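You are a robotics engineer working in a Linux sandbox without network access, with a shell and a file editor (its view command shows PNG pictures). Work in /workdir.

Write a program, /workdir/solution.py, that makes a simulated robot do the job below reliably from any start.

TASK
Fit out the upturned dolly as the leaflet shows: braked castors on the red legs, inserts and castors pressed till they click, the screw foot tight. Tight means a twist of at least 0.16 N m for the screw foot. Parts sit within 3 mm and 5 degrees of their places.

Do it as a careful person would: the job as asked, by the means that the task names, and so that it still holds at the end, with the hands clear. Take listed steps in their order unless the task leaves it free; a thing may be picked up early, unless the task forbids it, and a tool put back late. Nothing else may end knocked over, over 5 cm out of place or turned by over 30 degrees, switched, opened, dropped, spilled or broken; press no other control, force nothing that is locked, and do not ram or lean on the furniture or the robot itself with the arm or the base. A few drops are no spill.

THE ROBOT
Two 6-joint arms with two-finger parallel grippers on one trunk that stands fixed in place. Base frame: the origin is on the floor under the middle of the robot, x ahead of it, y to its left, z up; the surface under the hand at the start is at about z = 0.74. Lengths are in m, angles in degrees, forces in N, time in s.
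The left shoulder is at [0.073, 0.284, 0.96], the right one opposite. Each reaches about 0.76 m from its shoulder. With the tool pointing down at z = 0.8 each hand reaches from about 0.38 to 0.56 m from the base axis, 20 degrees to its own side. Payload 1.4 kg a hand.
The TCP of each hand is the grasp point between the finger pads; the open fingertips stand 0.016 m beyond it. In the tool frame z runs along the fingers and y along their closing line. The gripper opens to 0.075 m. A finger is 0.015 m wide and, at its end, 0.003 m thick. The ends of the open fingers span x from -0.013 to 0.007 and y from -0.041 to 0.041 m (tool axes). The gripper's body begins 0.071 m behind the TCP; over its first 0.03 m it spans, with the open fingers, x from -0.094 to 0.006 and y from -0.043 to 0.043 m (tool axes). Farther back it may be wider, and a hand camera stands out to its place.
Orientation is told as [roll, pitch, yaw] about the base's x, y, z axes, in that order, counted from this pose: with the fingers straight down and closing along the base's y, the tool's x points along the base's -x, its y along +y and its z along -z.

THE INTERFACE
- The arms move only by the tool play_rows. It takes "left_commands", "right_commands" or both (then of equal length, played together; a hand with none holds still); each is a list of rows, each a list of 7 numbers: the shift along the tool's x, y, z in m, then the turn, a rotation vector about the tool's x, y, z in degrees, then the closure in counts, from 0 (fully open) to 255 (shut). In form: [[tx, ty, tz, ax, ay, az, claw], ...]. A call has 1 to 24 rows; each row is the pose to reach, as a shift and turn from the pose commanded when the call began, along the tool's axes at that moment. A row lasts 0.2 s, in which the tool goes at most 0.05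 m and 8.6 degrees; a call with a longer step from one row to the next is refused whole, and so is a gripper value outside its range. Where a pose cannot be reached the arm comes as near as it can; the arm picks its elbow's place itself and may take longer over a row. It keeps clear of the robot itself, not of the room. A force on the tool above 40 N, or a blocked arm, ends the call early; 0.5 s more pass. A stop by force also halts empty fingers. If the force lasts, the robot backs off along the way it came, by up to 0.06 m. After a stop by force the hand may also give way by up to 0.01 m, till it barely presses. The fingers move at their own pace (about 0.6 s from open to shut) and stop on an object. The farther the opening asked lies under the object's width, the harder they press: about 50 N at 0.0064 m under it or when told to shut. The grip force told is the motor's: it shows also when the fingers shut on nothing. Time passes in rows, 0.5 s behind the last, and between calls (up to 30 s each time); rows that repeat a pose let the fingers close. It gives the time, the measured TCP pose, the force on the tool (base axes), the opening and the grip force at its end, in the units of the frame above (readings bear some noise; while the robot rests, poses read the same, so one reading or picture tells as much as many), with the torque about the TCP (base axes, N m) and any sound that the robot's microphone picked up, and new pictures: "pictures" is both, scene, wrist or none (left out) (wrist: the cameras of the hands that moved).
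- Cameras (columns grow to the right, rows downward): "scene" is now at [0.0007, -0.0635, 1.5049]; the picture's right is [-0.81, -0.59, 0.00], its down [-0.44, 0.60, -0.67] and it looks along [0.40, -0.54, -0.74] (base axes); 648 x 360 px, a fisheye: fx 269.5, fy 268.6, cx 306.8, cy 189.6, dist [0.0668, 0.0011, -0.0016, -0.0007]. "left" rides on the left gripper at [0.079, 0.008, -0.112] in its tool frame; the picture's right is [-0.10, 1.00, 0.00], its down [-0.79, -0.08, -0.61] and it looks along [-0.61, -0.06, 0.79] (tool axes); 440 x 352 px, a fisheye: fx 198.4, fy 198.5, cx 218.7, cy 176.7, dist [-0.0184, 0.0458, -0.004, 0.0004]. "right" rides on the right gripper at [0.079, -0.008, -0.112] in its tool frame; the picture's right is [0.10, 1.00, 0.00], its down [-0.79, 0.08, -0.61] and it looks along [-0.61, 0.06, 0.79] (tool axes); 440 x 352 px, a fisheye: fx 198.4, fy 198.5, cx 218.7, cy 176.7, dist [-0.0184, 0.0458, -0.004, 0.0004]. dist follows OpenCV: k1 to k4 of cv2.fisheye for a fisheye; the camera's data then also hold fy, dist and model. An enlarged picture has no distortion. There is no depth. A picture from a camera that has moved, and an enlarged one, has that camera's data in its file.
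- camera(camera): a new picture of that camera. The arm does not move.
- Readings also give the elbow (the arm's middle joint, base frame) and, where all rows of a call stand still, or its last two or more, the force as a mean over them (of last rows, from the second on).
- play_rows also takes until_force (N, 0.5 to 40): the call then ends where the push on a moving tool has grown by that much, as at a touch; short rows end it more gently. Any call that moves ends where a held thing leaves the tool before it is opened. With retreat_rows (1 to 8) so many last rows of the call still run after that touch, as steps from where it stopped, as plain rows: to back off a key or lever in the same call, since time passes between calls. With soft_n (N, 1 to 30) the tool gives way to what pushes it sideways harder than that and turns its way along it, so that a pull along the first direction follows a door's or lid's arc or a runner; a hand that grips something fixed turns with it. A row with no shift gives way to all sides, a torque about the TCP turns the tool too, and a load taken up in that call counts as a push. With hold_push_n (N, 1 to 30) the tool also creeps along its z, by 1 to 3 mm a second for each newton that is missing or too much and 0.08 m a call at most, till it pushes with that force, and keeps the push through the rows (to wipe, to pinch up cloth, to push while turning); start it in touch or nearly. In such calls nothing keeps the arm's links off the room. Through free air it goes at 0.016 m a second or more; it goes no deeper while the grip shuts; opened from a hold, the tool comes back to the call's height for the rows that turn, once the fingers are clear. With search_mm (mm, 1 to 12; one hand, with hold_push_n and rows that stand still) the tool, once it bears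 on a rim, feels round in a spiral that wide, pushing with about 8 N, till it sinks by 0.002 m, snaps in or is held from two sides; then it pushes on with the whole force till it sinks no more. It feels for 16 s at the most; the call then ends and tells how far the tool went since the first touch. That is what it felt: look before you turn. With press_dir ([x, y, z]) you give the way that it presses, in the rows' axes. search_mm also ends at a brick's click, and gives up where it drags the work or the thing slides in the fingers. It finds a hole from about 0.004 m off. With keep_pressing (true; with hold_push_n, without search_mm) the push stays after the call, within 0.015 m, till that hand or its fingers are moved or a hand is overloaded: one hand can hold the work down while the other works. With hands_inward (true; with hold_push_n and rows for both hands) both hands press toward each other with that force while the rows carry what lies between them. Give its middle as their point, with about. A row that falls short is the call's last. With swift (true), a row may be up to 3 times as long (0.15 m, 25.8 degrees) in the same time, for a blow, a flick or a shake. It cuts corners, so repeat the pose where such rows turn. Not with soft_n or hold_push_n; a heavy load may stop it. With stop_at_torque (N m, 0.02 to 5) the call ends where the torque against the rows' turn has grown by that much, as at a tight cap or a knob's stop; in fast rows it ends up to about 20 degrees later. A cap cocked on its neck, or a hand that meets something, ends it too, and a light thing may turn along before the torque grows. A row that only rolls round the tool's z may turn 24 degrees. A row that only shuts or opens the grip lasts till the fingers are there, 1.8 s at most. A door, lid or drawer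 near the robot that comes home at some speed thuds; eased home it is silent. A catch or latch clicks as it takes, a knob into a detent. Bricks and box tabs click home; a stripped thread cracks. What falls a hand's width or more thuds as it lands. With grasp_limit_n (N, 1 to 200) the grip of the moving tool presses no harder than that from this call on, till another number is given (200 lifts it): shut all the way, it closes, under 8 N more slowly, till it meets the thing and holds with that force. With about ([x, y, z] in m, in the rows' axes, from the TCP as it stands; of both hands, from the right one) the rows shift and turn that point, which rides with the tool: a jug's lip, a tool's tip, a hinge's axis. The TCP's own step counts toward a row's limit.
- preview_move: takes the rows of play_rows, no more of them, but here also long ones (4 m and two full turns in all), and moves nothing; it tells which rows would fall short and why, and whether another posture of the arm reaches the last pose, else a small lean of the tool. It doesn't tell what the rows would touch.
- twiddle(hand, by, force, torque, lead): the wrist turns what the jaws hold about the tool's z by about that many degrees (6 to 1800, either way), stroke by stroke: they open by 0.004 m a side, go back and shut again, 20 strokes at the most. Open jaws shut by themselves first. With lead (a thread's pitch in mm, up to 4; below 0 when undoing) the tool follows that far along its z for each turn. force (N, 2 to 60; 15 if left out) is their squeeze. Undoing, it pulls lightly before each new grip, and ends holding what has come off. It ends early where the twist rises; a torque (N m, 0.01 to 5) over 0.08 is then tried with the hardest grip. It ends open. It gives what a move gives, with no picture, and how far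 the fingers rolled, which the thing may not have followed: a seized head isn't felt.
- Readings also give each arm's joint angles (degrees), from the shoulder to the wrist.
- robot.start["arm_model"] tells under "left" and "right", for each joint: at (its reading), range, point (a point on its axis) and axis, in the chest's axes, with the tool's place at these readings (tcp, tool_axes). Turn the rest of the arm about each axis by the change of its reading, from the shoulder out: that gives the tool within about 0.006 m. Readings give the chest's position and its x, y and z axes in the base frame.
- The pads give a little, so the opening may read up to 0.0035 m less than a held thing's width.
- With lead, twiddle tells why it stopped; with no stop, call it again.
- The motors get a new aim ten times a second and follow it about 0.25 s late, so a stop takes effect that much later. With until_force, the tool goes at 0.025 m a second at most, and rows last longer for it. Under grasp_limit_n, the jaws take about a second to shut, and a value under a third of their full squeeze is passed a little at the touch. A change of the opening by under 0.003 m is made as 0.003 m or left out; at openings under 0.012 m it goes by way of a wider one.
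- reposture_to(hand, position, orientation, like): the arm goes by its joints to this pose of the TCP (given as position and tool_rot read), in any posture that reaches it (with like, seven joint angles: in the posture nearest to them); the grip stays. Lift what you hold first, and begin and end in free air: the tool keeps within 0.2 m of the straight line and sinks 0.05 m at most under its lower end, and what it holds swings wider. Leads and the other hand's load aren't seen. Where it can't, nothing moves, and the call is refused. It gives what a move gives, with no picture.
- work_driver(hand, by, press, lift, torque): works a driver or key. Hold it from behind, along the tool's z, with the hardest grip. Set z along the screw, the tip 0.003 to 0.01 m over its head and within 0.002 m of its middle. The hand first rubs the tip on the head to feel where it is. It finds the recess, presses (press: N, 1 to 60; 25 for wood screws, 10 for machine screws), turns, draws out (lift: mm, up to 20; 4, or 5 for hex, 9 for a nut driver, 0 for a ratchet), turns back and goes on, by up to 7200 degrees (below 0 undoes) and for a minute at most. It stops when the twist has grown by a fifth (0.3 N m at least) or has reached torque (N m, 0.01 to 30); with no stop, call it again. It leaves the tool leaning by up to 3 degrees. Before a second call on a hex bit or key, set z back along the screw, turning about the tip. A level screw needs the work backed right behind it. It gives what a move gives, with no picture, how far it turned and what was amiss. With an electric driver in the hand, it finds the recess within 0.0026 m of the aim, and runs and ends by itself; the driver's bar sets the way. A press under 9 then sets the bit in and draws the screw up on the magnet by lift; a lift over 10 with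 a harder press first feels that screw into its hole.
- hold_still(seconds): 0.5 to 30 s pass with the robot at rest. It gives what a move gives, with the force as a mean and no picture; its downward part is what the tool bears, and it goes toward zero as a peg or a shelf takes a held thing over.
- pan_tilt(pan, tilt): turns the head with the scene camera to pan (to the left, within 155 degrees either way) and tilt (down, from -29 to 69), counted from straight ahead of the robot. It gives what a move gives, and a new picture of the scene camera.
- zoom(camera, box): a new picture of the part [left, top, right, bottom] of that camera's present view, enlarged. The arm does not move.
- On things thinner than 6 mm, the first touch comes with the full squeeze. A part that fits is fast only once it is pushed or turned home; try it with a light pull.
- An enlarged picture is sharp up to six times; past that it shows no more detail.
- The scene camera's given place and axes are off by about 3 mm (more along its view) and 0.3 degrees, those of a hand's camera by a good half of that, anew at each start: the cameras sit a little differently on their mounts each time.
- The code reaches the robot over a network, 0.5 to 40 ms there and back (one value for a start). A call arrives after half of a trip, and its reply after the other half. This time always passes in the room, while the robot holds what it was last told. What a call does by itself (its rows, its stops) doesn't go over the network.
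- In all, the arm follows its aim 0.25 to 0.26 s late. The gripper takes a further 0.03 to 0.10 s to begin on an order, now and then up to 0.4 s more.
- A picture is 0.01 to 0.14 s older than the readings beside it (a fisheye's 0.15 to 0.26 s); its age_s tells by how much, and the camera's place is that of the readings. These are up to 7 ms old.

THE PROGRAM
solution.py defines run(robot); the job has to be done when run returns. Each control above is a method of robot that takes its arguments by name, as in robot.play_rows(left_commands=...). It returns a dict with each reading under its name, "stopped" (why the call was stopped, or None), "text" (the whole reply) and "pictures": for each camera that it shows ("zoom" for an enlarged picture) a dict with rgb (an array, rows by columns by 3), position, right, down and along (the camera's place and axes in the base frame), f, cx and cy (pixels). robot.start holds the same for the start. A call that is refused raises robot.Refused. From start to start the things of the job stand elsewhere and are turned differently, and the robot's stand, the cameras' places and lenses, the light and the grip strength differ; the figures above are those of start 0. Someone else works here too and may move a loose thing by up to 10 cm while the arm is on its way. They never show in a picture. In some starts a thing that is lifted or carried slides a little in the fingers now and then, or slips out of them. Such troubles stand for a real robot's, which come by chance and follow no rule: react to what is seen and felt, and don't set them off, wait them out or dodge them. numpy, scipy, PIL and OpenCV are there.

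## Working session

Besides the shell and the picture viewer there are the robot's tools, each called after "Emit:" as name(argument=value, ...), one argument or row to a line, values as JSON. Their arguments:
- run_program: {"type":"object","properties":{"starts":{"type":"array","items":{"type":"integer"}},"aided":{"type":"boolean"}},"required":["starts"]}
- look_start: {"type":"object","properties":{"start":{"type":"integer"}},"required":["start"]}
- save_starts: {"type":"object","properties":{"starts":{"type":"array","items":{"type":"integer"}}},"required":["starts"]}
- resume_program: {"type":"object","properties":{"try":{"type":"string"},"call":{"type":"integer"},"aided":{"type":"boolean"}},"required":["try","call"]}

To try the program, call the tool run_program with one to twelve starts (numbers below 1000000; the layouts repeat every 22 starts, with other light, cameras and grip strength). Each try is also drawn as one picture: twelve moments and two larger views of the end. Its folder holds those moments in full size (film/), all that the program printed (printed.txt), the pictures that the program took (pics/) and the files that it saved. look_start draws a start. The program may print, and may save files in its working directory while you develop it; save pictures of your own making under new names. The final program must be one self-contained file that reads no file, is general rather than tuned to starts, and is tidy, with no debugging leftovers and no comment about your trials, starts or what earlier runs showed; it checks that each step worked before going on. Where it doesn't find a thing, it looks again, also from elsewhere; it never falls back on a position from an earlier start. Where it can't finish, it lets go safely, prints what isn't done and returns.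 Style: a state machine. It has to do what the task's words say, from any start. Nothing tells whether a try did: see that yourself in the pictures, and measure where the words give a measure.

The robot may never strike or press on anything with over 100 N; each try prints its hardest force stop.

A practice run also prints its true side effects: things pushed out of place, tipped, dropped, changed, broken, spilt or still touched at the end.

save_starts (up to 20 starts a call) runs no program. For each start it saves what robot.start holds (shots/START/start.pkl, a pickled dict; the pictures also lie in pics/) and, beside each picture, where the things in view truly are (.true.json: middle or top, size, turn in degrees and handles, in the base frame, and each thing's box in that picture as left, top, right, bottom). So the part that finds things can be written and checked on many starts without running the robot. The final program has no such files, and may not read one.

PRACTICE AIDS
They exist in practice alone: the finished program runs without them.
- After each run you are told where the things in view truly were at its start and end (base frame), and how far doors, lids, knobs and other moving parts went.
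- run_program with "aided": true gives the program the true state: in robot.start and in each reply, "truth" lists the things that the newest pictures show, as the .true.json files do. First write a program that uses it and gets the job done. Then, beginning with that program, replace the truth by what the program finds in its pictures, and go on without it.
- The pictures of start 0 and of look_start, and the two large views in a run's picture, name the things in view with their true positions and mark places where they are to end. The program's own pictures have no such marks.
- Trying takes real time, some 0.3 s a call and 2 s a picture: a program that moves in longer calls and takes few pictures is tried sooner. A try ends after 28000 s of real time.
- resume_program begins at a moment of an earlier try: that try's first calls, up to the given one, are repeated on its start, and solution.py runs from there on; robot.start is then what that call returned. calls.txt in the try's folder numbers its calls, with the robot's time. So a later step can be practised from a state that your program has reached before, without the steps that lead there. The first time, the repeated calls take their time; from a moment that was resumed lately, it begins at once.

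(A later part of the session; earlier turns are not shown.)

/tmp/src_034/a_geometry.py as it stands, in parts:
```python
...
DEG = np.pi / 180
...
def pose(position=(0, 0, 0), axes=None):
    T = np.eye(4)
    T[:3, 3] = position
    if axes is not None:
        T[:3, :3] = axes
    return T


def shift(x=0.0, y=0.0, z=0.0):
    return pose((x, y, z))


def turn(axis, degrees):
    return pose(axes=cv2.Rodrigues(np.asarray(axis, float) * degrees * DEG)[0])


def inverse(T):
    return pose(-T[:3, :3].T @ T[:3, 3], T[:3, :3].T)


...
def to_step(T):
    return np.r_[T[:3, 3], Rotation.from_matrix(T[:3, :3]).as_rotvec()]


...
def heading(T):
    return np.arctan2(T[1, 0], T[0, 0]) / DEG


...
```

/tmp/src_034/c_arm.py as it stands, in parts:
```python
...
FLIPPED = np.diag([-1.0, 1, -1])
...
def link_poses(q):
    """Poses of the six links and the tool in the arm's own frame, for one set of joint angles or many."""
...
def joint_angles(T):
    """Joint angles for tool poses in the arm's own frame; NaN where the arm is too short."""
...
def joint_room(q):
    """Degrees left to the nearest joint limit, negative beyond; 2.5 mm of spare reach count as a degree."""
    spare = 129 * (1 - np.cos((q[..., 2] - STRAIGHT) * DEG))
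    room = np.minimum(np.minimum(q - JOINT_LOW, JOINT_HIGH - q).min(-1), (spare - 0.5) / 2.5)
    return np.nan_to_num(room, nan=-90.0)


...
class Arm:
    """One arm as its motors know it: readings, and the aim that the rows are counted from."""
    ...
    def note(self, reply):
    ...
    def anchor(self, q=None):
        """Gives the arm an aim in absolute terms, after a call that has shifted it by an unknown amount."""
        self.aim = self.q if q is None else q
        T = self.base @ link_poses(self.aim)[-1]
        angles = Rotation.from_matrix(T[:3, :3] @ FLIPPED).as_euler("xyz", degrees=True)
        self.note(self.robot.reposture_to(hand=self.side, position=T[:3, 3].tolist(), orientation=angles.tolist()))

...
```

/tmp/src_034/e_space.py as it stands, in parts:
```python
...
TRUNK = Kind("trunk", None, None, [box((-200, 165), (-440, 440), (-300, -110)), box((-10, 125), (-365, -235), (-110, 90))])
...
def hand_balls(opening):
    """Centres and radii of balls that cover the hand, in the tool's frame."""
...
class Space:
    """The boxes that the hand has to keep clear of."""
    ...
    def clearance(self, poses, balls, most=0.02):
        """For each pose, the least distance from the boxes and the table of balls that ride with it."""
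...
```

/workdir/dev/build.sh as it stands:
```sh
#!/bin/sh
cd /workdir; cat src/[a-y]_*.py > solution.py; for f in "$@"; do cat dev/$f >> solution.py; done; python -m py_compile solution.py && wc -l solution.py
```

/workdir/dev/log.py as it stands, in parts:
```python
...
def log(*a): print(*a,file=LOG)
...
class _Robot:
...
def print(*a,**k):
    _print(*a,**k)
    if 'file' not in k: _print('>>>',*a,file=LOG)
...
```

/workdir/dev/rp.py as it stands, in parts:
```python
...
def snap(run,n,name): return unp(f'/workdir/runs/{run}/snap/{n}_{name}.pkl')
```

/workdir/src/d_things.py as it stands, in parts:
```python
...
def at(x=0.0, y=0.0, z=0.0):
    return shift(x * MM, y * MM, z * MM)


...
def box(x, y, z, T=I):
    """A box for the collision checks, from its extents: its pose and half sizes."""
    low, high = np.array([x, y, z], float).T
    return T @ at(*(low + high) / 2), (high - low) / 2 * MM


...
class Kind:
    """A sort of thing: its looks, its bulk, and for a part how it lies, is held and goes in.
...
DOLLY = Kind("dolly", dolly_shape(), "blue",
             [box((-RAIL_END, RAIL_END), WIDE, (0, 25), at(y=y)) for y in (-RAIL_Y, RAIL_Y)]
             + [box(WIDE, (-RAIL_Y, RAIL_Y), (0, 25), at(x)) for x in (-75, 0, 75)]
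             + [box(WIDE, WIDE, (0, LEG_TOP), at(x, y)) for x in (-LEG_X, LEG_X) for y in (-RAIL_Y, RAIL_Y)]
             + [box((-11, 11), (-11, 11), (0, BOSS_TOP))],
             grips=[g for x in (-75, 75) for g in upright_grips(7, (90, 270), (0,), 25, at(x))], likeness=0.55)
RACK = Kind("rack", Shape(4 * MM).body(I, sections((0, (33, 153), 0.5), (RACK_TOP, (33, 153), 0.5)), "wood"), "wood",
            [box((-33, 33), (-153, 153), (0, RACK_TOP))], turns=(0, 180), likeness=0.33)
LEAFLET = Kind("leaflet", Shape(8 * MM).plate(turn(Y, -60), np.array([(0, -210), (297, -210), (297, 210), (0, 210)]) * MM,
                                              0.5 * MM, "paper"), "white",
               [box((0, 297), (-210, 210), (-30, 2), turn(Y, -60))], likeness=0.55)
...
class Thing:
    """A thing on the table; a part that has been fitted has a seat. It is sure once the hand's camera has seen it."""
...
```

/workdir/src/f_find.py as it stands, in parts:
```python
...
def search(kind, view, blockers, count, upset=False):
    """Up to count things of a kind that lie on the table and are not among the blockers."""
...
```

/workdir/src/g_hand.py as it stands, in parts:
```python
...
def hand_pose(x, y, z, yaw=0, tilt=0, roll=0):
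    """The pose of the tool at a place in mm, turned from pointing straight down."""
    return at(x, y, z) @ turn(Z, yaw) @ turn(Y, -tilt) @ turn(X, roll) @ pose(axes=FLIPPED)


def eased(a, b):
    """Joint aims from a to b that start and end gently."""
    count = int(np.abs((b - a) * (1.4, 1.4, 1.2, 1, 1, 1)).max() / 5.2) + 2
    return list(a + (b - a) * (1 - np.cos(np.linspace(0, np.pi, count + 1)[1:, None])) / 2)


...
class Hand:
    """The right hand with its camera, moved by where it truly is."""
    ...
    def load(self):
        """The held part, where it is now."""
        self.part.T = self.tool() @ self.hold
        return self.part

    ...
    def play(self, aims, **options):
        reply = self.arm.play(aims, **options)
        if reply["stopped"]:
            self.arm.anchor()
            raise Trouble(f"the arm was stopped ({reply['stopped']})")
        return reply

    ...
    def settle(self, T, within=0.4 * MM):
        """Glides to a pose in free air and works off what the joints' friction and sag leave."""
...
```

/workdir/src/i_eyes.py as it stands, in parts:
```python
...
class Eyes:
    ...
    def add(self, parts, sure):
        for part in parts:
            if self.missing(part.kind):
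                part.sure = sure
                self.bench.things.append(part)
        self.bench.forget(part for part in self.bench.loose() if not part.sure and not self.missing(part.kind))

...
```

```bash
cd /workdir/runs/036_start18; tail -14 settle.txt; sed -n 440,474p log.txt | cut -c1-200; ls pics | tail -12
```

```text
606 31.91 19.88 119.56 33.69 -2.57 27.76 -0.05 -0.25 0.01 0.17 0.01 -0.09 0.03 0.25 -0.22 0.18 -0.12 0.05 -1.0 -0.7 0.5
612 -48.27 18.4 101.73 51.77 -1.15 -49.68 -0.05 -0.25 0.01 0.17 0.01 -0.09 0.18 0.28 0.37 -0.39 -0.16 0.19 -0.6 1.0 -2.1
613 -48.27 18.4 101.73 51.77 -1.15 -49.68 -0.09 -0.26 -0.1 0.24 0.05 -0.12 0.05 0.31 0.37 -0.35 -0.23 0.06 0.0 -0.1 0.2
614 -48.27 18.4 101.73 51.77 -1.15 -49.68 -0.08 -0.27 -0.18 0.27 0.11 -0.1 0.01 0.35 0.4 -0.43 -0.36 0.02 0.2 -0.5 -1.2
615 -48.27 18.4 101.73 51.77 -1.15 -49.68 -0.06 -0.3 -0.25 0.32 0.18 -0.08 0.14 0.35 0.2 -0.21 -0.13 0.13 -0.2 0.9 -1.9
633 21.28 57.03 56.13 59.8 -2.35 17.04 -0.06 -0.3 -0.25 0.32 0.18 -0.08 0.07 0.63 -0.22 0.14 0.04 0.05 -0.8 0.5 -0.4
634 21.28 57.03 56.13 59.8 -2.35 17.04 -0.06 -0.39 -0.11 0.18 0.11 -0.07 0.07 0.69 -0.26 0.1 0.03 -0.07 0.0 0.8 -0.4
641 -32.57 57.12 37.45 77.23 -1.56 -33.78 -0.06 -0.39 -0.11 0.18 0.11 -0.07 0.13 0.36 -0.07 -4.8 -0.16 0.15 -6.2 3.5 -4.8
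642 -32.57 57.12 37.45 77.23 -1.56 -33.78 -0.08 -0.38 -0.05 0.76 0.13 -0.09 0.09 0.81 -0.81 -5.34 -0.06 0.22 4.7 -4.1 -1.4
643 -32.57 57.12 37.45 77.23 -1.56 -33.78 -0.09 -0.51 0.21 0.76 0.11 -0.13 0.05 0.6 -0.32 -5.07 -0.19 0.14 -13.2 8.5 -5.7
644 -32.57 57.12 37.45 77.23 -1.56 -33.78 -0.07 -0.54 0.24 0.76 0.13 -0.13 0.18 0.3 0.19 -5.07 -0.15 0.27 0.7 -0.6 -1.6
645 -32.57 57.12 37.45 77.23 -1.56 -33.78 -0.11 -0.47 0.11 0.76 0.14 -0.17 0.19 0.77 -0.18 -4.96 -0.21 0.17 0.3 0.0 -2.2
646 -32.57 57.12 37.45 77.23 -1.56 -33.78 -0.13 -0.56 0.13 0.76 0.16 -0.17 0.14 0.56 0.39 -4.76 -0.3 -0.05 2.4 -0.6 -1.9
647 -32.57 57.12 37.45 77.23 -1.56 -33.78 -0.13 -0.56 -0.03 0.76 0.2 -0.1 0.23 0.52 0.61 -4.78 -0.3 0.06 -7.3 6.5 -5.8
      F 0.0 gap 0.3 side 0.1 up 0.5 [-8.2  0.  -1.3]
PRESS t=1193 call=593 
      F 17.0 gap -5.3 side 1.2 up -2.3 [ 1.4 -0.1 13. ]
      F 22.0 gap -6.6 side 1.0 up -2.6 [ 3.2 -0.2 16.5]
   ! 596 play_rows ['heard: snap']
      F 27.0 gap -8.6 side 2.1 up -3.6 [ 3.   0.4 21.2]
RELEASE t=1197 call=596 twist -0.11
CHECK t=1202 call=599 
   dolly #105 62/0.89 x1 [ 0.31  0.13 -0.07] local [ 0.19 -0.57  0.52]
   seated #105 plain castor 217/0.80 x1 [ 0.03  0.34 -1.76 -0.27 -0.44  0.03] fast
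CHOOSE t=1202 call=600 
LOOK t=1202 call=600 braked castor[ 0.3  -0.13] -> red corner 1 cost 1 lean 1
   reloc #106 braked castor [ 0.3  -0.13] 238/0.84 x3 [ 3.7 -3.3 -1.6  1.2]
GRASP t=1206 call=602 
   trim #107 226/0.80 x1 True [ 0.13 -0.46 -0.55]
   settle [ 0.22  0.09 -0.86]
CARRY t=1217 call=608 
   load #108 175/0.68 x2  [0.16 0.31 0.02] [-0.5  -0.19  1.03] w 49.0
   dolly #108 98/0.86 x1 [-0.05 -0.27 -0.05] local [-0.43 -0.17 -0.  ]
INSERT t=1223 call=611 
   settle [-0.07  0.39  0.03]
      F 0.0 gap 18.6 side -0.5 up 1.1 [-3.   3.8 -2.2]
      F 0.0 gap 11.5 side 0.8 up 1.2 [-2.9  0.7  0. ]
      F 0.0 gap 4.5 side 0.5 up 0.2 [-0.6  1.9 -1.7]
      F 0.0 gap 0.6 side 0.3 up 0.9 [-1.7  1.8 -1.5]
PRESS t=1237 call=619 
      F 17.0 gap -2.0 side 0.3 up 0.7 [ 1.8 -1.2 12.4]
   ! 621 play_rows ['heard: snap']
      F 22.0 gap -4.2 side 0.1 up 0.1 [ 0.7 -0.2 17.9]
RELEASE t=1240 call=621 twist -0.11
CHECK t=1244 call=624 
   dolly #109 84/0.84 x1 [-0.23  0.06 -0.01] local [0.07 0.24 0.15]
   seated #109 braked castor 218/0.71 x1 [-0.03 -0.01 -0.98 -0.35 -0.44  0.88] fast
CHOOSE t=1244 call=625 
LOOK t=1244 call=625 braked castor[ 0.48 -0.11] -> red corner 2 cost 23 lean 2
682_zoom.json
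682_zoom.png
684_zoom.json
684_zoom.png
686_zoom.json
686_zoom.png
692_zoom.json
692_zoom.png
694_zoom.json
694_zoom.png
711_zoom.json
711_zoom.png
```

```bash
cd /workdir/dev; cat show.py; cat dv.py; cat ed.py; cat p1.py
```

```text
import sys,os
from util import *
Zs=zooms(sys.argv[1]); ns=[int(a) for a in sys.argv[2:]]
if os.path.exists('/tmp/a.png'): os.remove('/tmp/a.png')
ims=[(255*(np.array(Image.open(Zs[n]).convert('RGB'))/255.)**.7).astype(np.uint8) for n in ns]
montage(ims,3 if len(ns)>4 or len(ns)==3 else 2,size=500 if len(ns)>4 or len(ns)==3 else 640,labels=ns)
import sys,glob,pickle,time
from util import *
for f in sorted(glob.glob('/workdir/src/[a-y]_*.py')):
    exec(compile(open(f).read(),f,'exec'),globals())
def overlay(view,items,blockers=(),scale=2,gamma=0.6,crop=None):
    im=(255*(view.rgb/255.)**gamma).astype(np.uint8)
    im=cv2.resize(im,None,fx=scale,fy=scale,interpolation=cv2.INTER_CUBIC)
    for shape,T in items:
        pts,pix,nrm,keys=shape.outline(T,view,blockers)
        if not len(pts): continue
        off,st=find_edges(view,pix,nrm,keys,3)
        for u,o,s in zip(pix,off,st):
            c=(0,255,0) if s>.3 and abs(o)<1 else (255,255,0) if s>.3 else (255,0,255)
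            cv2.circle(im,tuple(np.int32(((u+.5)*scale-.5)*16)),16,c,-1,cv2.LINE_AA,4)
    if crop: im=im[int(crop[1]*scale):int(crop[3]*scale),int(crop[0]*scale):int(crop[2]*scale)]
    return im
from scipy.spatial import cKDTree
def fit_dims(build,P,free,obs,reaches=(3,2,1.5,1,.7,.7),verbose=True,sig=5):
    """obs: list of dict(views,T,prior,blockers). Joint fit of dims and poses"""
    P=dict(P)
    for reach in reaches:
        s=build(P); alt=[build({**P,k:P[k]+0.05}) for k in free]
        H=np.eye(len(free))/sig**2; g=np.zeros(len(free)); n=0; ne=0
        for o in obs:
            f=fit_shape(s,o.get('T0',o['T']),o['views'],o['prior'],(reach,),o['blockers'],start=o['T']); o['T']=f.T; o['fit']=f
            Js=[];rs=[];ws=[]
            for v in o['views']:
                pts,pix,nrm,keys=s.outline(f.T,v,o['blockers'])
                if len(pts)<5: continue
                off,st,sl,sc=edge_system(s,f.T,v,o['blockers'],reach)
                cols=[]
                for a in alt:
                    p2,x2,n2,k2=a.outline(f.T,v,o['blockers'])
                    d,i=cKDTree(np.c_[p2,n2*.002]).query(np.c_[pts,nrm*.002])
                    c=dot(x2[i]-pix,nrm)/0.05; c[np.abs(c)>3*sc]=0; cols.append(c)
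                noise=np.hypot(.3,.12*sc); width=np.maximum(.4*reach*sc,2*noise)
                Js.append(np.c_[sl,np.array(cols).T]); rs.append(off); ws.append(st/(1+(off/width)**2)**2/(8*noise**2))
            if not Js: continue
            J=np.vstack(Js); r=np.concatenate(rs); w=np.concatenate(ws)
            A=J.T@(J*w[:,None]); b=J.T@(w*r); A[:6,:6]+=o['prior']; b[:6]+=o['prior']@to_step(inverse(f.T)@o.get('T0',f.T))
            K=np.linalg.solve(A[:6,:6],A[:6,6:]); H+=A[6:,6:]-A[6:,:6]@K; g+=b[6:]-K.T@b[:6]; n+=f.found; ne+=f.found/max(f.share,1e-6)
        d=np.linalg.solve(H,g)
        for k,x in zip(free,d): P[k]+=x
        if verbose: print(reach,'share %.2f'%(n/max(ne,1)),' '.join('%s=%.2f'%(k,P[k]) for k in free))
    print('sd',' '.join('%s=%.2f'%(k,x) for k,x in zip(free,np.sqrt(np.diag(np.linalg.inv(H))))))
    return P
def gripper0(T,w,grow=2*MM):
    out=[]
    for s in(-1,1):
        lv=[(16,-8,3),(-12,-34,8),(-60,-94,29),(-74,-94,29)]
        for a,b in ((0,2),(1,4)):
            out.append(Solid([(x*MM,s*(w/2+y*MM),z*MM) for z,x0,t in lv[a:b] for x in(x0,7.5) for y in(0,t)],grow=grow).moved(T))
    out.append(Solid(np.array(list(itertools.product((-94,7),(-48,48),(-98,-60))))*MM,grow=grow).moved(T))
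    out.append(Solid(prism([(-.22,.031,.031),(-.09,.031,.031)])+(-.044,0,0),grow=grow).moved(T))
    return out
def readT(r,side='right'):
    return pose(r[side+'_position'],Rotation.from_euler('xyz',r[side+'_tool_rot'],degrees=True).as_matrix()@np.diag([-1.,1,-1]))
def sub(f,a,b):
    f='/workdir/'+f
    s=open(f).read(); assert s.count(a)==1,(f,a[:80],s.count(a)); open(f,'w').write(s.replace(a,b))
from lay import *
import os
class Rb: start=pickle.load(open('/workdir/shots/1/start.pkl','rb'))
H=Hand(Rb)
def bench_of(st):
    L=layout(st); f=f'/tmp/leaf{st}.pkl'
    if not os.path.exists(f):
        p=pickle.load(open(f'/workdir/runs/016_start{st}/s.pkl','rb'))['scene'][0] if st<12 else pickle.load(open(f'/workdir/shots/{st}/start.pkl','rb'))['pictures']['scene']
        F=search(LEAFLET,View(p),L[0].solids(),1); pickle.dump(F[0].T if F else None,open(f,'wb'))
    T=pickle.load(open(f,'rb')); B=Bench(H.arm.chest); B.things=L+([Thing(LEAFLET,T)] if T is not None else []); B.dolly=L[0]
    return B
def lean(T): return round(np.arccos(min(1,-T[2,2]))/DEG)
if __name__=='__main__':
  for st in map(int,sys.argv[1:]):
    B=bench_of(st); home=B.dolly.T; out=[]; t0=time.time(); tm=0
    for step in B.steps:
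        for n in range(14):
            seats=[s for s in step if s.part is None]
            if not seats: break
            t1=time.time(); m=next_move(H,B,seats,home); tm=max(tm,time.time()-t1)
            if m is None: out.append('FAIL '+seats[0].kind.name+str([s.where for s in seats])); break
            tag=m.part.kind.name.split()[-1][0]+'%d/%d'%(m.cost,lean(m.part.T@m.grip))
            if m.part is B.dolly: out.append('SLIDE%d'%((inverse(home)@m.place)[0,3]*1e3)); B.move_dolly(m.place)
            elif m.seat: m.part.T=B.dolly.T@m.seat.T; m.part.seat=m.seat; m.seat.part=m.part; out.append(tag)
            else: m.part.T=m.place; out.append('('+tag+')')
        out.append('|')
    print(st,len(B.of(LEAFLET)),'%.0fs max %.1f'%(time.time()-t0,tm),' '.join(out),flush=True)
```

```bash
cd /workdir/runs/036_start18; ls film | head -30; cd ../../dev; python show.py 036_start18 113 114 115; python - <<'E'
from rp import *
J,a=snap('036_start18',114,'find_dolly')
for t in J.bench.things:
    if t.kind in (LEAFLET,RACK,DOLLY): print(t.kind.name,t.T[:3,3].round(3),round(heading(t.T),1))
print(J.arm.q,J.arm.aim,J.arm.reply.get('text'))
J,a=snap('036_start18',115,'find_dolly')
print(J.arm.q,J.arm.aim,J.arm.reply.get('text'))
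E
```

```text
00_0s.png
01_54s.png
02_112s.png
03_159s.png
04_226s.png
05_315s.png
06_490s.png
07_678s.png
08_880s.png
09_1031s.png
10_1209s.png
11_1343s.png
dolly [ 0.362 -0.417  0.74 ] -90.6
leaflet [ 0.604 -0.434  0.74 ] 3.6
rack [ 0.37 -0.11  0.74] 94.1
[-32.4389  54.8455  40.8021  73.9326  -1.6724 -33.4167] [-32.4717  54.7419  40.4277  76.6598  -1.6083 -33.517 ] time: 1271.5
left_position: [0.3, 0.3798, 0.9699]
left_tool_rot: [-0.1, 0.1, 0.2]
left_ft_force: [0.3, 0.3, -0.2]
left_mean force: [0.05, 0.02, 0.16]
left_ft_torque: [0.0, 0.05, 0.0]
left_width: 0.0749
left_finger_force: 0.1
left_joint angles: [-15.8, 5.2, 0.0, 101.5, 73.5, 90.0, -15.6]
left_elbow: [0.102, 0.312, 1.223]
right_position: [0.4656, -0.5809, 0.904]
right_tool_rot: [-4.4, -9.6, 1.5]
right_ft_force: [8.7, -5.0, -0.1]
right_mean force: [-6.47, 4.09, -3.15]
right_ft_torque: [-0.13, -0.17, -0.01]
right_width: 0.049
right_finger_force: 51.3
right_joint angles: [-32.4, 54.9, 0.0, 40.6, 74.1, 88.3, -33.4]
right_elbow: [0.2589, -0.4269, 1.112]
right joints allow a turn about the tool's z of: [150.0, -80.0]
chest position: [-0.0001, -0.0001, 0.96]
chest axes: [[1.0, 0.0, 0.0], [0.0, 1.0, 0.0], [0.0, 0.0, 1.0]]
head pan, tilt: [-42.0, 57.9]
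[-32.5228  58.5755  30.0451  68.2304  -1.2018 -33.422 ] [-32.8003  59.2381  28.2063  84.3536  -1.313  -33.5963] time: 1299.0
left_position: [0.3, 0.3798, 0.9699]
left_tool_rot: [-0.1, 0.1, 0.2]
left_ft_force: [0.1, 0.0, -0.9]
left_mean force: [-0.01, 0.08, 0.33]
left_ft_torque: [0.01, -0.01, -0.01]
left_width: 0.0749
left_finger_force: 0.1
left_joint angles: [-15.8, 5.2, 0.0, 101.5, 73.5, 90.0, -15.6]
left_elbow: [0.102, 0.312, 1.223]
right_position: [0.5122, -0.6131, 0.9277]
right_tool_rot: [-12.3, -19.8, 3.3]
right_ft_force: [-11.2, 8.3, -8.6]
right_mean force: [-10.09, 7.03, -7.02]
right_ft_torque: [-0.95, -1.48, -0.04]
right_width: 0.063
right_finger_force: 0.1
right_joint angles: [-32.6, 58.5, 0.0, 30.1, 68.2, 88.8, -33.4]
right_elbow: [0.2671, -0.432, 1.098]
right joints allow a turn about the tool's z of: [10.0, -80.0]
chest position: [-0.0001, -0.0001, 0.96]
chest axes: [[1.0, 0.0, 0.0], [0.0, 1.0, 0.0], [0.0, 0.0, 1.0]]
head pan, tilt: [-42.0, 57.9]
```

View /workdir/runs/036_start18/film.png

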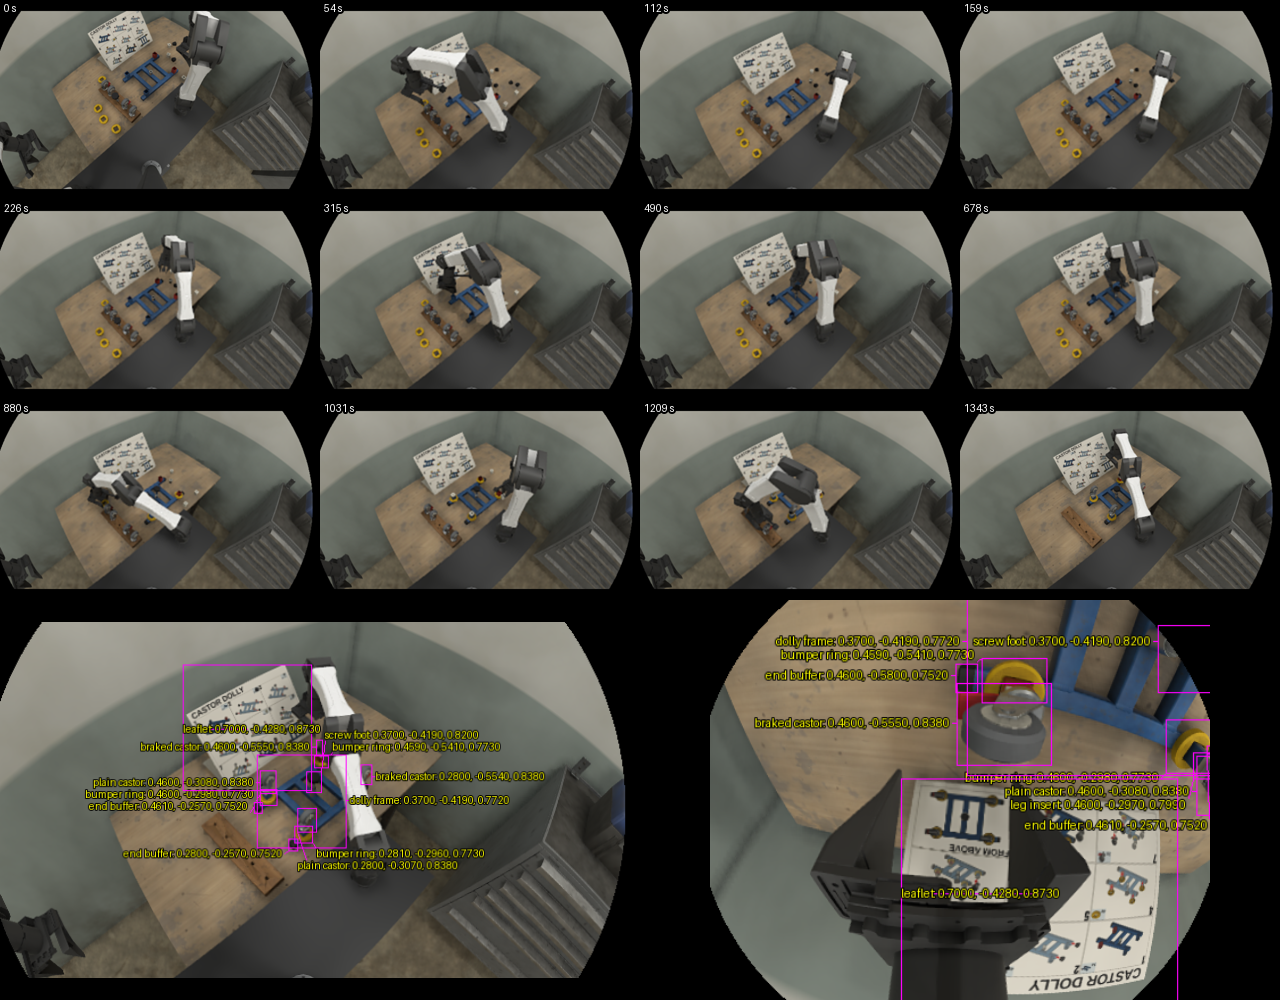

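```bash
cd /workdir/runs; python - <<'E'
import glob,numpy as np
rows=[]
for f in sorted(glob.glob('03[0-9]_*/settle.txt')):
    for l in open(f):
        v=np.array(l.split(),float)
        if len(v)==22: rows.append((f.split('/')[0],v))
print(len(rows))
A=np.array([v for _,v in rows])
for lo in range(60,90,3):
    m=(A[:,4]>=lo)&(A[:,4]<lo+3)
    if m.any(): print(lo,m.sum(),'err pitch min/med/max',np.percentile(A[m,16],[0,50,100]).round(2),'elbow range',A[m,3].min(),A[m,3].max())
seen=set()
for r,v in rows:
    if v[4]>73 or np.abs(v[13:19]).max()>1.6:
        k=(r,tuple(v[1:7].round()))
        if k not in seen: seen.add(k); print(r,int(v[0]),v[1:7].round(0),v[13:19],v[19:])
E
```

```text
2029
60 140 err pitch min/med/max [-0.66 -0.02  0.84] elbow range 49.37 99.15
63 63 err pitch min/med/max [-0.39  0.1   0.9 ] elbow range 46.65 95.3
66 58 err pitch min/med/max [-0.65 -0.06  0.46] elbow range 41.93 88.69
69 25 err pitch min/med/max [-0.46 -0.08  0.93] elbow range 48.88 68.48
72 25 err pitch min/med/max [-0.81 -0.01  0.63] elbow range 49.33 66.65
75 12 err pitch min/med/max [-5.34 -4.77  0.68] elbow range 37.45 48.92
78 4 err pitch min/med/max [-1.01 -0.54 -0.16] elbow range 58.1 58.1
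034_start10 544 [-35.  57.  50.  74.   0.  53.] [-0.03 -0.29  0.38 -0.01 -0.08  0.05] [-2.7  1.1 -0.7]
034_start12 573 [-2. 45. 63. 75. -0.  3.] [ 0.    0.56 -0.41  0.05 -0.17 -0.05] [-2.5 -0.1 -0.9]
034_start5 558 [-2. 44. 65. 74. -1. -4.] [-0.33 -0.01  0.48 -0.3  -0.08 -0.47] [-7.2  0.1 -2.6]
036_start18 641 [-33.  57.  37.  77.  -2. -34.] [ 0.13  0.36 -0.07 -4.8  -0.16  0.15] [-6.2  3.5 -4.8]
036_start6 451 [ 19.  75.  42.  36. -25. -30.] [ 0.12 -0.79  1.65 -1.33  0.   -0.11] [11.3  2.5 -1.1]
036_start6 523 [-26.  60.  49.  77.  -1. -84.] [-0.01  0.26 -0.55  0.21 -0.12 -0.13] [-2.2  0.6 -0.4]
036_start6 689 [-3. 48. 58. 79. -0. -1.] [ 0.11 -0.28  1.48 -1.01  0.07  0.08] [-1.   0.7 -1.2]
036_start9 434 [63. 43. 98. 39. -1. -3.] [ 0.37 -4.97 -3.46  8.31  0.36  1.72] [-0.3 -0.1  0.7]
036_start9 637 [-36.  57.  49.  73.   1.  54.] [-0.05  0.27 -0.01 -0.08 -0.24 -0.04] [-1.6  1.3 -0.6]
```

```bash
cd /workdir; grep -n -B3 -A6 "robot's body" runs/036_start9/log.txt | cut -c1-420 | head -60; grep -l "robot's body\|out of reach" runs/*/log.txt
```

```text
283-LOOK t=892 call=427 bumper ring[0.23 0.01] -> red corner 1 cost 68 lean 0
284-   reloc #77 bumper ring [0.23 0.01] 264/0.98 x4 [ 2.6 -4.7  0.8  1. ]
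285-GRASP t=903 call=431 
286:   ! 432 play_rows ["right hand out of reach, approached as far as the arm can: row 1 (row 1: the arm would meet the robot's body; short by 0.005 m and 0.0 degrees)"]
287-   trim #78 267/0.99 x1 True [-0.16  0.25  0.54]
288:   ! 434 play_rows ["right hand out of reach, approached as far as the arm can: row 1 (row 1: the arm would meet the robot's body; short by 0.007 m and 0.0 degrees)"]
289:   ! 435 play_rows ["right hand out of reach, approached as far as the arm can: row 1 (row 1: the arm would meet the robot's body; short by 0.015 m and 2.0 degrees)"]
290-   settle [ -1.14   2.25 -45.28]
291->>> grasp: the fingers do not get round the bumper ring
292-RECOVER t=915 call=440 
293-CHOOSE t=920 call=444 
294-LOOK t=920 call=444 bumper ring[0.23 0.01] -> red corner 1 cost 39 lean 0
295-   reloc #79 bumper ring [0.23 0.01] 263/0.97 x4 [ 1.6 -0.9  0.3  0.3]
runs/029_start2/log.txt
runs/029_start3/log.txt
runs/033_start1/log.txt
runs/036_start18/log.txt
runs/036_start9/log.txt
```

```bash
cd /workdir; for r in 029_start2 029_start3 033_start1; do echo $r; grep -n -B2 "robot's body\|out of reach" runs/$r/log.txt | cut -c1-260 | head -8; done
cat > dev/x_probe.py <<'E'

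def run(robot):
    robot=_Robot(robot); H=Hand(robot); A=H.arm
    left=Arm(robot,'left'); left.anchor(); left.play(eased(left.aim, joint_angles(inverse(left.base) @ hand_pose(300, 380, 970)))); A.anchor()
    def go(q,tag=''):
        q=np.array(q,float); A.play(eased(A.aim,q)+[q]*3); log(tag,q,A.q-q,A.force)
    up=np.array([0,10,90,60,0,0.])
    go(up)
    for base in (35,-32.5):
        go([base,20,90,50,0,-34])
        for q in ([50,50,70],[55,41,74],[57,37.5,77],[59,28,84],[50,50,70],[56,28,60],[56,22,60],[50,50,70],[40,60,80],[36,60,85],[20,90,50]):
            go([base,*q,-1.5,-34])
        r=robot.reposture_to(hand='right',position=A.reply['right_position'],orientation=A.reply['right_tool_rot'],like=A.reply['right_joint angles']); A.note(r); A.aim=A.q; log(A.q)
    go([50,10,100,60,0,0])
    here=A.base@link_poses(A.aim)[-1]
    out=[]
    for z in (760,800,880):
      for yaw in (0,-60,60):
        for tilt in (0,30):
          for x in (160,190,220,250,280):
            for y in (-500,-400,-300,-200,-100,0,100):
                b=np.arctan2(y+300,x-60)/DEG
                T=at(x,y,z)@turn(Z,b)@turn(Y,-tilt)@turn(Z,yaw)@pose(axes=FLIPPED)
                q=joint_angles(inverse(A.base)@T)
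                if joint_room(q)<2: continue
                s=to_step(inverse(here)@T)
                r=robot.r.preview_move(right_commands=[[*map(float,s[:3]),*map(float,s[3:]/DEG),0]])
                out.append((x,y,z,yaw,tilt,q,r.get('text')))
    pickle.dump(out,open('probe.pkl','wb'))
E
dev/build.sh log.py x_probe.py
```

```text
029_start2
85-SEARCH t=105 call=43 
86-SURVEY t=105 call=43 
87:>>> survey: a pose is out of reach
--
315-SEARCH t=550 call=304 
316-SURVEY t=550 call=304 
317:>>> survey: a pose is out of reach
--
029_start3
274-SEARCH t=622 call=294 
275-SURVEY t=622 call=294 
276:>>> survey: a pose is out of reach
033_start1
89-   trim #29 62/0.90 x1 True [ 0.44 -0.21 -1.08]
90-   settle [ -0.38   1.96 -15.44]
91:>>> grasp: a pose is out of reach
--
100-   trim #32 88/0.95 x1 True [-1.18 -0.6   0.3 ]
101-   settle [ 0.3  -0.8   0.01]
102:>>> grasp: a pose is out of reach
2369 solution.py
```

Emit:
run_program(
  starts=[18],
)

```text
start 18: the program ran to its end; ended at 67 s after 612 calls; force stops 6, the hardest at 40 N; side effects: none; picture: runs/037_start18/film.png
truly, at the start (base frame, m): end buffer middle [0.254, -0.741, 0.752], turned -104.0 degrees; bumper ring middle [0.245, 0.0, 0.748], turned -101.0 degrees; end buffer middle [0.304, -0.716, 0.752], turned 74.0 degrees; bumper ring middle [0.342, 0.021, 0.748], turned -89.0 degrees; end buffer middle [0.359, -0.607, 0.752], turned -105.0 degrees; bumper ring middle [0.422, 0.007, 0.748], turned -95.0 degrees; end buffer middle [0.468, -0.738, 0.752], turned 61.0 degrees; bumper ring middle [0.579, -0.132, 0.748], turned -88.0 degrees; leg insert middle [0.212, -0.662, 0.756], turned -87.0 degrees; plain castor middle [0.245, -0.135, 0.792], turned -86.0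 degrees; leg insert middle [0.205, -0.528, 0.756], turned -90.0 degrees; plain castor middle [0.43, -0.122, 0.792], turned -86.0 degrees; leg insert middle [0.477, -0.685, 0.756], turned -117.0 degrees; braked castor middle [0.307, -0.134, 0.792], turned -86.0 degrees; leg insert middle [0.411, -0.603, 0.756], turned -66.0 degrees; braked castor middle [0.492, -0.12, 0.792], turned -86.0 degrees
truly, at the end (base frame, m): end buffer middle [0.254, -0.741, 0.752], turned -104.0 degrees; bumper ring middle [0.245, 0.0, 0.748], turned -101.0 degrees; end buffer middle [0.304, -0.716, 0.752], turned 74.0 degrees; bumper ring middle [0.342, 0.021, 0.748], turned -89.0 degrees; bumper ring middle [0.422, 0.007, 0.748], turned -95.0 degrees; bumper ring middle [0.579, -0.132, 0.748], turned -88.0 degrees; leg insert middle [0.212, -0.662, 0.756], turned -87.0 degrees; plain castor middle [0.245, -0.135, 0.792], turned -86.0 degrees; plain castor middle [0.43, -0.122, 0.792], turned -86.0 degrees; braked castor middle [0.307, -0.134, 0.792], turned -86.0 degrees; braked castor middle [0.492, -0.12, 0.792], turned -86.0 degrees; screw foot middle [0.368, -0.116, 0.795], turned -176.0 degrees; castor block middle [0.368, -0.116, 0.755], turned -86.0 degrees; dolly frame middle [0.37, -0.39, 0.772], turned -90.0 degrees
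```

```bash
cd /workdir/runs/037_start18; cut -c1-330 log.txt | head -60; python - <<'E'
import pickle,collections,re
o=pickle.load(open('probe.pkl','rb'))
print(len(o)); c=collections.Counter(re.sub(r'[-\d.]+','#',t)[:260] for *_,t in o)
for k,v in c.most_common(8): print(v,k)
E
```

```text
 [ 0. 10. 90. 60.  0.  0.] [-0.04 -0.17  0.13  0.04  0.09 -0.03] [-2.4 -0.7 -0.1]
 [ 35.  20.  90.  50.   0. -34.] [-0.14 -0.22 -0.04  0.1   0.02  0.05] [ 0.1 -0.5  0.5]
 [ 35.   50.   50.   70.   -1.5 -34. ] [-0.15 -0.26  0.22 -0.4  -0.04  0.07] [-3.3 -1.2  0. ]
 [ 35.   55.   41.   74.   -1.5 -34. ] [-0.15  0.01 -0.35  0.05 -0.07  0.06] [-2.8 -2.4 -0.5]
 [ 35.   57.   37.5  77.   -1.5 -34. ] [-0.05 -0.59  0.75 -3.44 -0.03  0.01] [-2.2 -2.7 -1.6]
 [ 35.   59.   28.   84.   -1.5 -34. ] [ -0.01  -0.3    2.54 -16.81  -0.02   0.04] [-26.4 -19.4 -16. ]
   ! 10 play_rows ['stops so far: 1, the hardest at 40 N', 'stopped in row 1 (right hand): the force on the tool passed its limit at 40 N (the readings are from after the stop); the commanded pose is now the measured one']
 [ 35.   50.   50.   70.   -1.5 -34. ] [ -0.06   9.93 -19.04  -4.82   0.31   0.02] [ 4.8  1.6 -0.1]
   ! 11 play_rows ["right hand out of reach, approached as far as the arm can: row 4 (row 4: the arm can't take that pose from this posture; short by 0.012 m and 2.0 degrees)", 'stops so far: 2, the hardest at 40 N', 'stopped in row 4 (right hand): the force on the tool passed its limit at 40 N (the readings are from after the s
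 [ 35.   56.   28.   60.   -1.5 -34. ] [-0.13  4.21  3.33  6.28 -0.06  0.03] [2.3 1.  0.5]
   ! 12 play_rows ['stops so far: 3, the hardest at 40 N', 'stopped in row 3 (right hand): the force on the tool passed its limit at 40 N (the readings are from after the stop); the commanded pose is now the measured one']
 [ 35.   56.   22.   60.   -1.5 -34. ] [-0.21  3.84 10.09  5.42  0.04 -0.06] [4.  2.2 0.9]
   ! 13 play_rows ['stops so far: 3, the hardest at 40 N']
 [ 35.   50.   50.   70.   -1.5 -34. ] [-0.09  3.41  9.64  6.01  0.03  0.06] [6.3 5.7 0.2]
   ! 14 play_rows ['right hand out of reach, approached as far as the arm can: row 4 (row 4: joint 4 at its end (1 is at the shoulder); short by 0.006 m and 1.0 degrees)', 'stops so far: 3, the hardest at 40 N']
 [ 35.   40.   60.   80.   -1.5 -34. ] [-0.07  5.68  4.88 -0.63  0.02  0.04] [-8.9 -6.9 -4.6]
   ! 15 play_rows ['right hand out of reach, approached as far as the arm can: row 1 (row 1: joint 4 at its end (1 is at the shoulder); short by 0.006 m and 0.0 degrees)', 'stops so far: 3, the hardest at 40 N']
 [ 35.   36.   60.   85.   -1.5 -34. ] [-0.09  9.31  4.91 -5.59 -0.06 -0.  ] [-0.5  0.9 -2.9]
   ! 16 play_rows ['stops so far: 3, the hardest at 40 N']
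 [ 35.   20.   90.   50.   -1.5 -34. ] [-0.02  9.3   2.58  5.24  0.41  0.22] [ 0.9  1.5 -0.6]
   ! 17 reposture_to ['stops so far: 3, the hardest at 40 N']
[ 34.99  29.41  92.68  55.25  -1.06 -33.87]
   ! 18 play_rows ['stops so far: 3, the hardest at 40 N']
   ! 19 play_rows ['stops so far: 3, the hardest at 40 N']
 [-32.5  20.   90.   50.    0.  -34. ] [ 0.13  0.05  0.55 -0.16 -0.19 -0.06] [ 0.5 -0.2 -0.4]
   ! 20 play_rows ['stops so far: 3, the hardest at 40 N']
 [-32.5  50.   50.   70.   -1.5 -34. ] [-0.01 -0.56  0.39 -0.35 -0.07  0.22] [-2.9  2.2 -1.1]
   ! 21 play_rows ['stops so far: 3, the hardest at 40 N']
 [-32.5  55.   41.   74.   -1.5 -34. ] [ 0.01 -0.55  1.06 -0.58  0.    0.3 ] [-4.6  3.6 -2. ]
   ! 22 play_rows ['stops so far: 3, the hardest at 40 N']
 [-32.5  57.   37.5  77.   -1.5 -34. ] [ 0.05 -0.65  1.03 -3.54 -0.02  0.19] [-1.2  1.1 -0.8]
   ! 23 play_rows ['stops so far: 3, the hardest at 40 N']
 [-32.5  59.   28.   84.   -1.5 -34. ] [  0.02  -1.36   3.27 -15.47  -0.22   0.08] [-13.    8.7 -10. ]
   ! 24 play_rows ['stops so far: 4, the hardest at 40 N', 'stopped in row 2 (right hand): the force on the tool passed its limit at 40 N (the readings are from after the stop); the commanded pose is now the measured one']
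 [-32.5  50.   50.   70.   -1.5 -34. ] [  0.03   9.81 -18.15  -3.97  -0.45  -0.04] [ 9.4 -5.6  0.9]
   ! 25 play_rows ["right hand out of reach, approached as far as the arm can: row 4 (row 4: the arm can't take that pose from this posture; short by 0.021 m and 4.0 degrees)", 'stops so far: 5, the hardest at 40 N', 'stopped in row 4 (right hand): the force on the tool passed its limit at 40 N (the readings are from after the s
 [-32.5  56.   28.   60.   -1.5 -34. ] [-0.03  1.95  4.27  5.11 -0.46 -0.06] [ 2.2 -1.1  1.2]
   ! 26 play_rows ['stops so far: 6, the hardest at 40 N', 'stopped in row 3 (right hand): the force on the tool passed its limit at 40 N (the readings are from after the stop); the commanded pose is now the measured one']
 [-32.5  56.   22.   60.   -1.5 -34. ] [ 0.14  2.36  9.15  6.2  -0.62  0.03] [ 7.1 -5.6  2.8]
   ! 27 play_rows ['stops so far: 6, the hardest at 40 N']
 [-32.5  50.   50.   70.   -1.5 -34. ] [ 0.12  0.96 10.14  6.01 -0.44 -0.07] [ 5.2 -4.6  0.2]
   ! 28 play_rows ['right hand out of reach, approached as far as the arm can: row 4 (row 4: joint 4 at its end (1 is at the shoulder); short by 0.006 m and 1.0 degrees)', 'stops so far: 6, the hardest at 40 N']
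 [-32.5  40.   60.   80.   -1.5 -34. ] [ 0.22  3.95  5.37 -0.65 -0.56 -0.29] [ 0.5  1.1 -2.8]
   ! 29 play_rows ['right hand out of reach, approached as far as the arm can: row 1 (row 1: joint 4 at its end (1 is at the shoulder); short by 0.006 m and 0.0 degrees)', 'stops so far: 6, the hardest at 40 N']
 [-32.5  36.   60.   85.   -1.5 -34. ] [ 0.16  7.34  5.56 -5.44 -0.58 -0.36] [ 0.7 -0.1 -3.2]
   ! 30 play_rows ['stops so far: 6, the hardest at 40 N']
 [-32.5  20.   90.   50.   -1.5 -34. ] [ 0.19  7.89  2.84  5.35 -0.57 -0.22] [ 2.2 -1.5 -0.5]
   ! 31 reposture_to ['stops so far: 6, the hardest at 40 N']
[-32.36  27.81  93.19  55.22  -2.09 -34.27]
   ! 32 play_rows ['stops so far: 6, the hardest at 40 N']
   ! 33 play_rows ['stops so far: 6, the hardest at 40 N']
 [ 50.  10. 100.  60.   0.   0.] [-0.19  0.54 -0.46  0.12  0.08 -0.09] [ 0.7  0.7 -0.1]
579
335 every row is in reach
115 right hand would fall short: row # (row #: the arm would meet the robot's body; short by # m and # degrees; no clear posture reaches the last pose from here; it does with the tool turned by [#, #, #] degrees about the base axes)
99 right hand would fall short: row # (row #: the arm would meet the robot's body; short by # m and # degrees; no clear posture reaches the last pose from here)
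30 right hand would fall short: row # (row #: the arm would meet the robot's body; short by # m and # degrees; another posture of the arm reaches the last pose)
```

```bash
cd /workdir/dev; python - <<'E'
import pickle,collections,re,numpy as np
s=pickle.load(open('/workdir/shots/1/start.pkl','rb'))
m=s['arm_model']['right']
print(m.keys() if isinstance(m,dict) else type(m))
for j in (m['joints'] if 'joints' in m else m): print(j)
o=pickle.load(open('/workdir/runs/037_start18/probe.pkl','rb'))
for z in (760,800,880):
  for tilt in (0,30):
    print('z',z,'tilt',tilt,' (yaw -60|0|60; rows x; cols y -500..100)')
    for x in (160,190,220,250,280):
        line=''
        for yaw in (-60,0,60):
            for y in (-500,-400,-300,-200,-100,0,100):
                e=[t for a in o if a[:5]==(x,y,z,yaw,tilt) for t in [a[6]]]
                line+='   .' if not e else '  ok' if 'every' in e[0] else '%4d'%(1000*float(re.search(r'short by ([\d.]+)',e[0]).group(1)))
            line+=' |'
        print(x,line)
E
```

```text
dict_keys(['at', 'range', 'point', 'axis', 'slides', 'tcp', 'tool_axes'])
at
range
point
axis
slides
tcp
tool_axes
z 760 tilt 0  (yaw -60|0|60; rows x; cols y -500..100)
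160  214 166 107  40  56  71  90 | 293 208 137 108  98 102 124 | 288 214 143 122 103 105 127 |
190  170 127  69   5  ok  ok  ok | 269 188  94  63  67  72  90 |  ok  23 101  90  76  81 101 |
220   96  57  ok  ok  ok  ok  ok |  ok  ok  ok  ok  ok  ok  14 |  ok  ok  ok  31  50  58  77 |
250   ok  ok  ok  ok  ok  ok  ok |  ok  ok  ok  ok  ok  ok  ok |  ok  ok  ok  ok  ok  26  49 |
280   ok  ok  ok  ok  ok  ok  ok |  ok  ok  ok  ok  ok  ok  ok |  ok  ok  ok  ok  ok  ok  ok |
z 760 tilt 30  (yaw -60|0|60; rows x; cols y -500..100)
160  230   .   .   .  65  73  89 | 315   .   .   . 101 104 125 | 309   .   .   . 110 112 135 |
190  204   .   .   .  38  38  47 | 306   .   .   .  77  80  98 | 291   .   .   .  92  92 111 |
220  172   .   .   .  37  37  46 | 292   .   .   .  49  53  66 |  ok   .   .   .  72  71  86 |
250   ok  86   .  46  36  36  45 | 259  90   .  54  41  ok  ok |  ok  55   .  ok  40  49  66 |
280   ok  ok  63  47  36  31  32 | 112  91  71  50  ok  ok  ok |  ok  45  ok  ok  ok  ok  ok |
z 800 tilt 0  (yaw -60|0|60; rows x; cols y -500..100)
160  191 146  90  35  37  50  69 | 276 191 124  87  77  80 104 | 265 197 121 101  80  83 106 |
190  136  99  52   4  ok  ok  ok | 248 171  96  37  41  46  63 |  ok  18  70  62  51  55  73 |
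220   ok  29  ok  ok  ok  ok  ok |  ok 109  ok  ok  ok   4   8 |  ok  ok  ok  15  25  31  44 |
250   ok  ok  ok  ok  ok  ok  ok |  ok  ok  ok  ok  ok  ok  ok |  ok  ok  ok  ok  ok  10  18 |
280   ok  ok  ok  ok  ok  ok  ok |  ok  ok  ok  ok  ok  ok  ok |  ok  ok  ok  ok  ok  ok  ok |
z 800 tilt 30  (yaw -60|0|60; rows x; cols y -500..100)
160  212   .   .   .  41  49  68 | 298   .   .   .  77  80 102 | 295   .   .   .  82  84 106 |
190  202   .   .   .  ok  ok  ok | 290   .   .   .  49  52  67 | 274   .   .   .  60  61  80 |
220  129  96   .  12  ok  ok  ok | 275 198   .  21  21  25  32 |  ok  ok   .  57  41  41  57 |
250   ok  18  ok  ok  ok  ok  ok | 251 171  21  14  10  ok  ok |  ok  ok  ok  ok  18  23  34 |
280   ok  ok  ok  ok  ok  ok  ok |  12  26  21  13  ok  ok  ok |  ok  ok  ok  ok  ok  ok  ok |
z 880 tilt 0  (yaw -60|0|60; rows x; cols y -500..100)
160   ok  ok  42  ok  ok  ok  ok | 228 146  89  22  ok  ok  ok |  ok  ok  20  ok  ok  ok  ok |
190   ok  ok  ok  ok  ok  ok  ok |  ok 122  61  ok  ok  ok  ok |  ok  ok  ok  ok  ok  ok  ok |
220   ok  ok  ok  ok  ok  ok  ok |  ok  ok  ok  ok  ok  ok  ok |  ok  ok  ok  ok  ok  ok  ok |
250   ok  ok  ok  ok  ok  ok  ok |  ok  ok  ok  ok  ok  ok  ok |  ok  ok  ok  ok  ok  ok  ok |
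280   ok  ok  ok  ok  ok  ok  ok |  ok  ok  ok  ok  ok  ok  ok |  ok  ok  ok  ok  ok  ok  ok |
z 880 tilt 30  (yaw -60|0|60; rows x; cols y -500..100)
160  202 144  71  16  ok  ok  ok | 262 174 129  69  ok  ok  ok | 262 188 115  31  21  23  34 |
190  188  27  14  ok  ok  ok  ok | 254 174 115  53  ok  ok  ok | 218 168   9  14  10  11  16 |
220   ok  ok  ok  ok  ok  ok  ok | 234 162  98  35  ok  ok  ok |  ok  ok  ok  ok  ok  ok  ok |
250   ok  ok  ok  ok  ok  ok  ok | 197 137  75  ok  ok  ok  ok |  ok  ok  ok  ok  ok  ok  ok |
280   ok  ok  ok  ok  ok  ok  ok |  ok  ok  ok  ok  ok  ok  ok |  ok  ok  ok  ok  ok  ok  ok |
```

```bash
cd /workdir/dev; cat > u1.py <<'E'
from dv import *
s=pickle.load(open('/workdir/shots/1/start.pkl','rb')); print(s['arm_model']['right']['range'])
o=pickle.load(open('/workdir/runs/037_start18/probe.pkl','rb'))
Ts=[];lab=[]
for x,y,z,yaw,tilt,q,t in o:
    b=np.arctan2(y+300,x-60)/DEG
    Ts.append(at(x,y,z)@turn(Z,b)@turn(Y,-tilt)@turn(Z,yaw)@pose(axes=FLIPPED)); lab.append(0 if 'every' in t else 1 if 'no clear' in t else -1)
Ts=np.array(Ts); lab=np.array(lab); chest=shift(z=.96)
c=Space([Thing(TRUNK,chest)],False).clearance(Ts,hand_balls(.075),1)
print('now: blocked with clearance',np.sort(c[lab==1])[::-1][:40]*1e3//1); print('free',np.sort(c[lab==0])[:20]*1e3//1)
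res=[]
for x in range(160,215,5):
  for top in range(-150,-60,10):
    for x2 in (125,140,155):
      K=Kind('t',None,None,[box((-200,x),(-440,440),(-300,top)),box((-10,x2),(-365,-235),(-110,90))])
      c=Space([Thing(K,chest)],False).clearance(Ts,hand_balls(.075),.05)
      res.append((((c>.002)&(lab==1)).sum(),((c<=.002)&(lab==0)).sum(),x,top,x2))
for m in (0,1,2,4,8,16): print(min([r for r in res if r[0]<=m],key=lambda r:r[1],default=None))
E
python u1.py
```

```text
[[-148.0, 173.0], [-88.0, 118.0], [0.0, 0.0], [2.0, 175.0], [-88.0, 88.0], [2.0, 178.0], [-118.0, 118.0]]
now: blocked with clearance [  0.  -2.  -2.  -2.  -2.  -2.  -4.  -4.  -4.  -4.  -4.  -5.  -6.  -6.  -7.  -7.  -7.  -7.  -8.  -8.  -9.  -9. -10. -10. -12. -13. -13. -13. -14. -14. -15. -15. -15.
 -15. -16. -16. -17. -17. -17. -18.]
free [-27. -19. -15. -11. -11. -11. -11. -10. -10. -10.  -8.  -8.  -8.  -8.  -7.  -7.  -7.  -7.  -6.  -6.]
(np.int64(0), np.int64(65), 160, -100, 125)
(np.int64(0), np.int64(65), 160, -100, 125)
(np.int64(0), np.int64(65), 160, -100, 125)
(np.int64(3), np.int64(58), 160, -110, 125)
(np.int64(8), np.int64(43), 170, -120, 125)
(np.int64(15), np.int64(27), 160, -120, 125)
```

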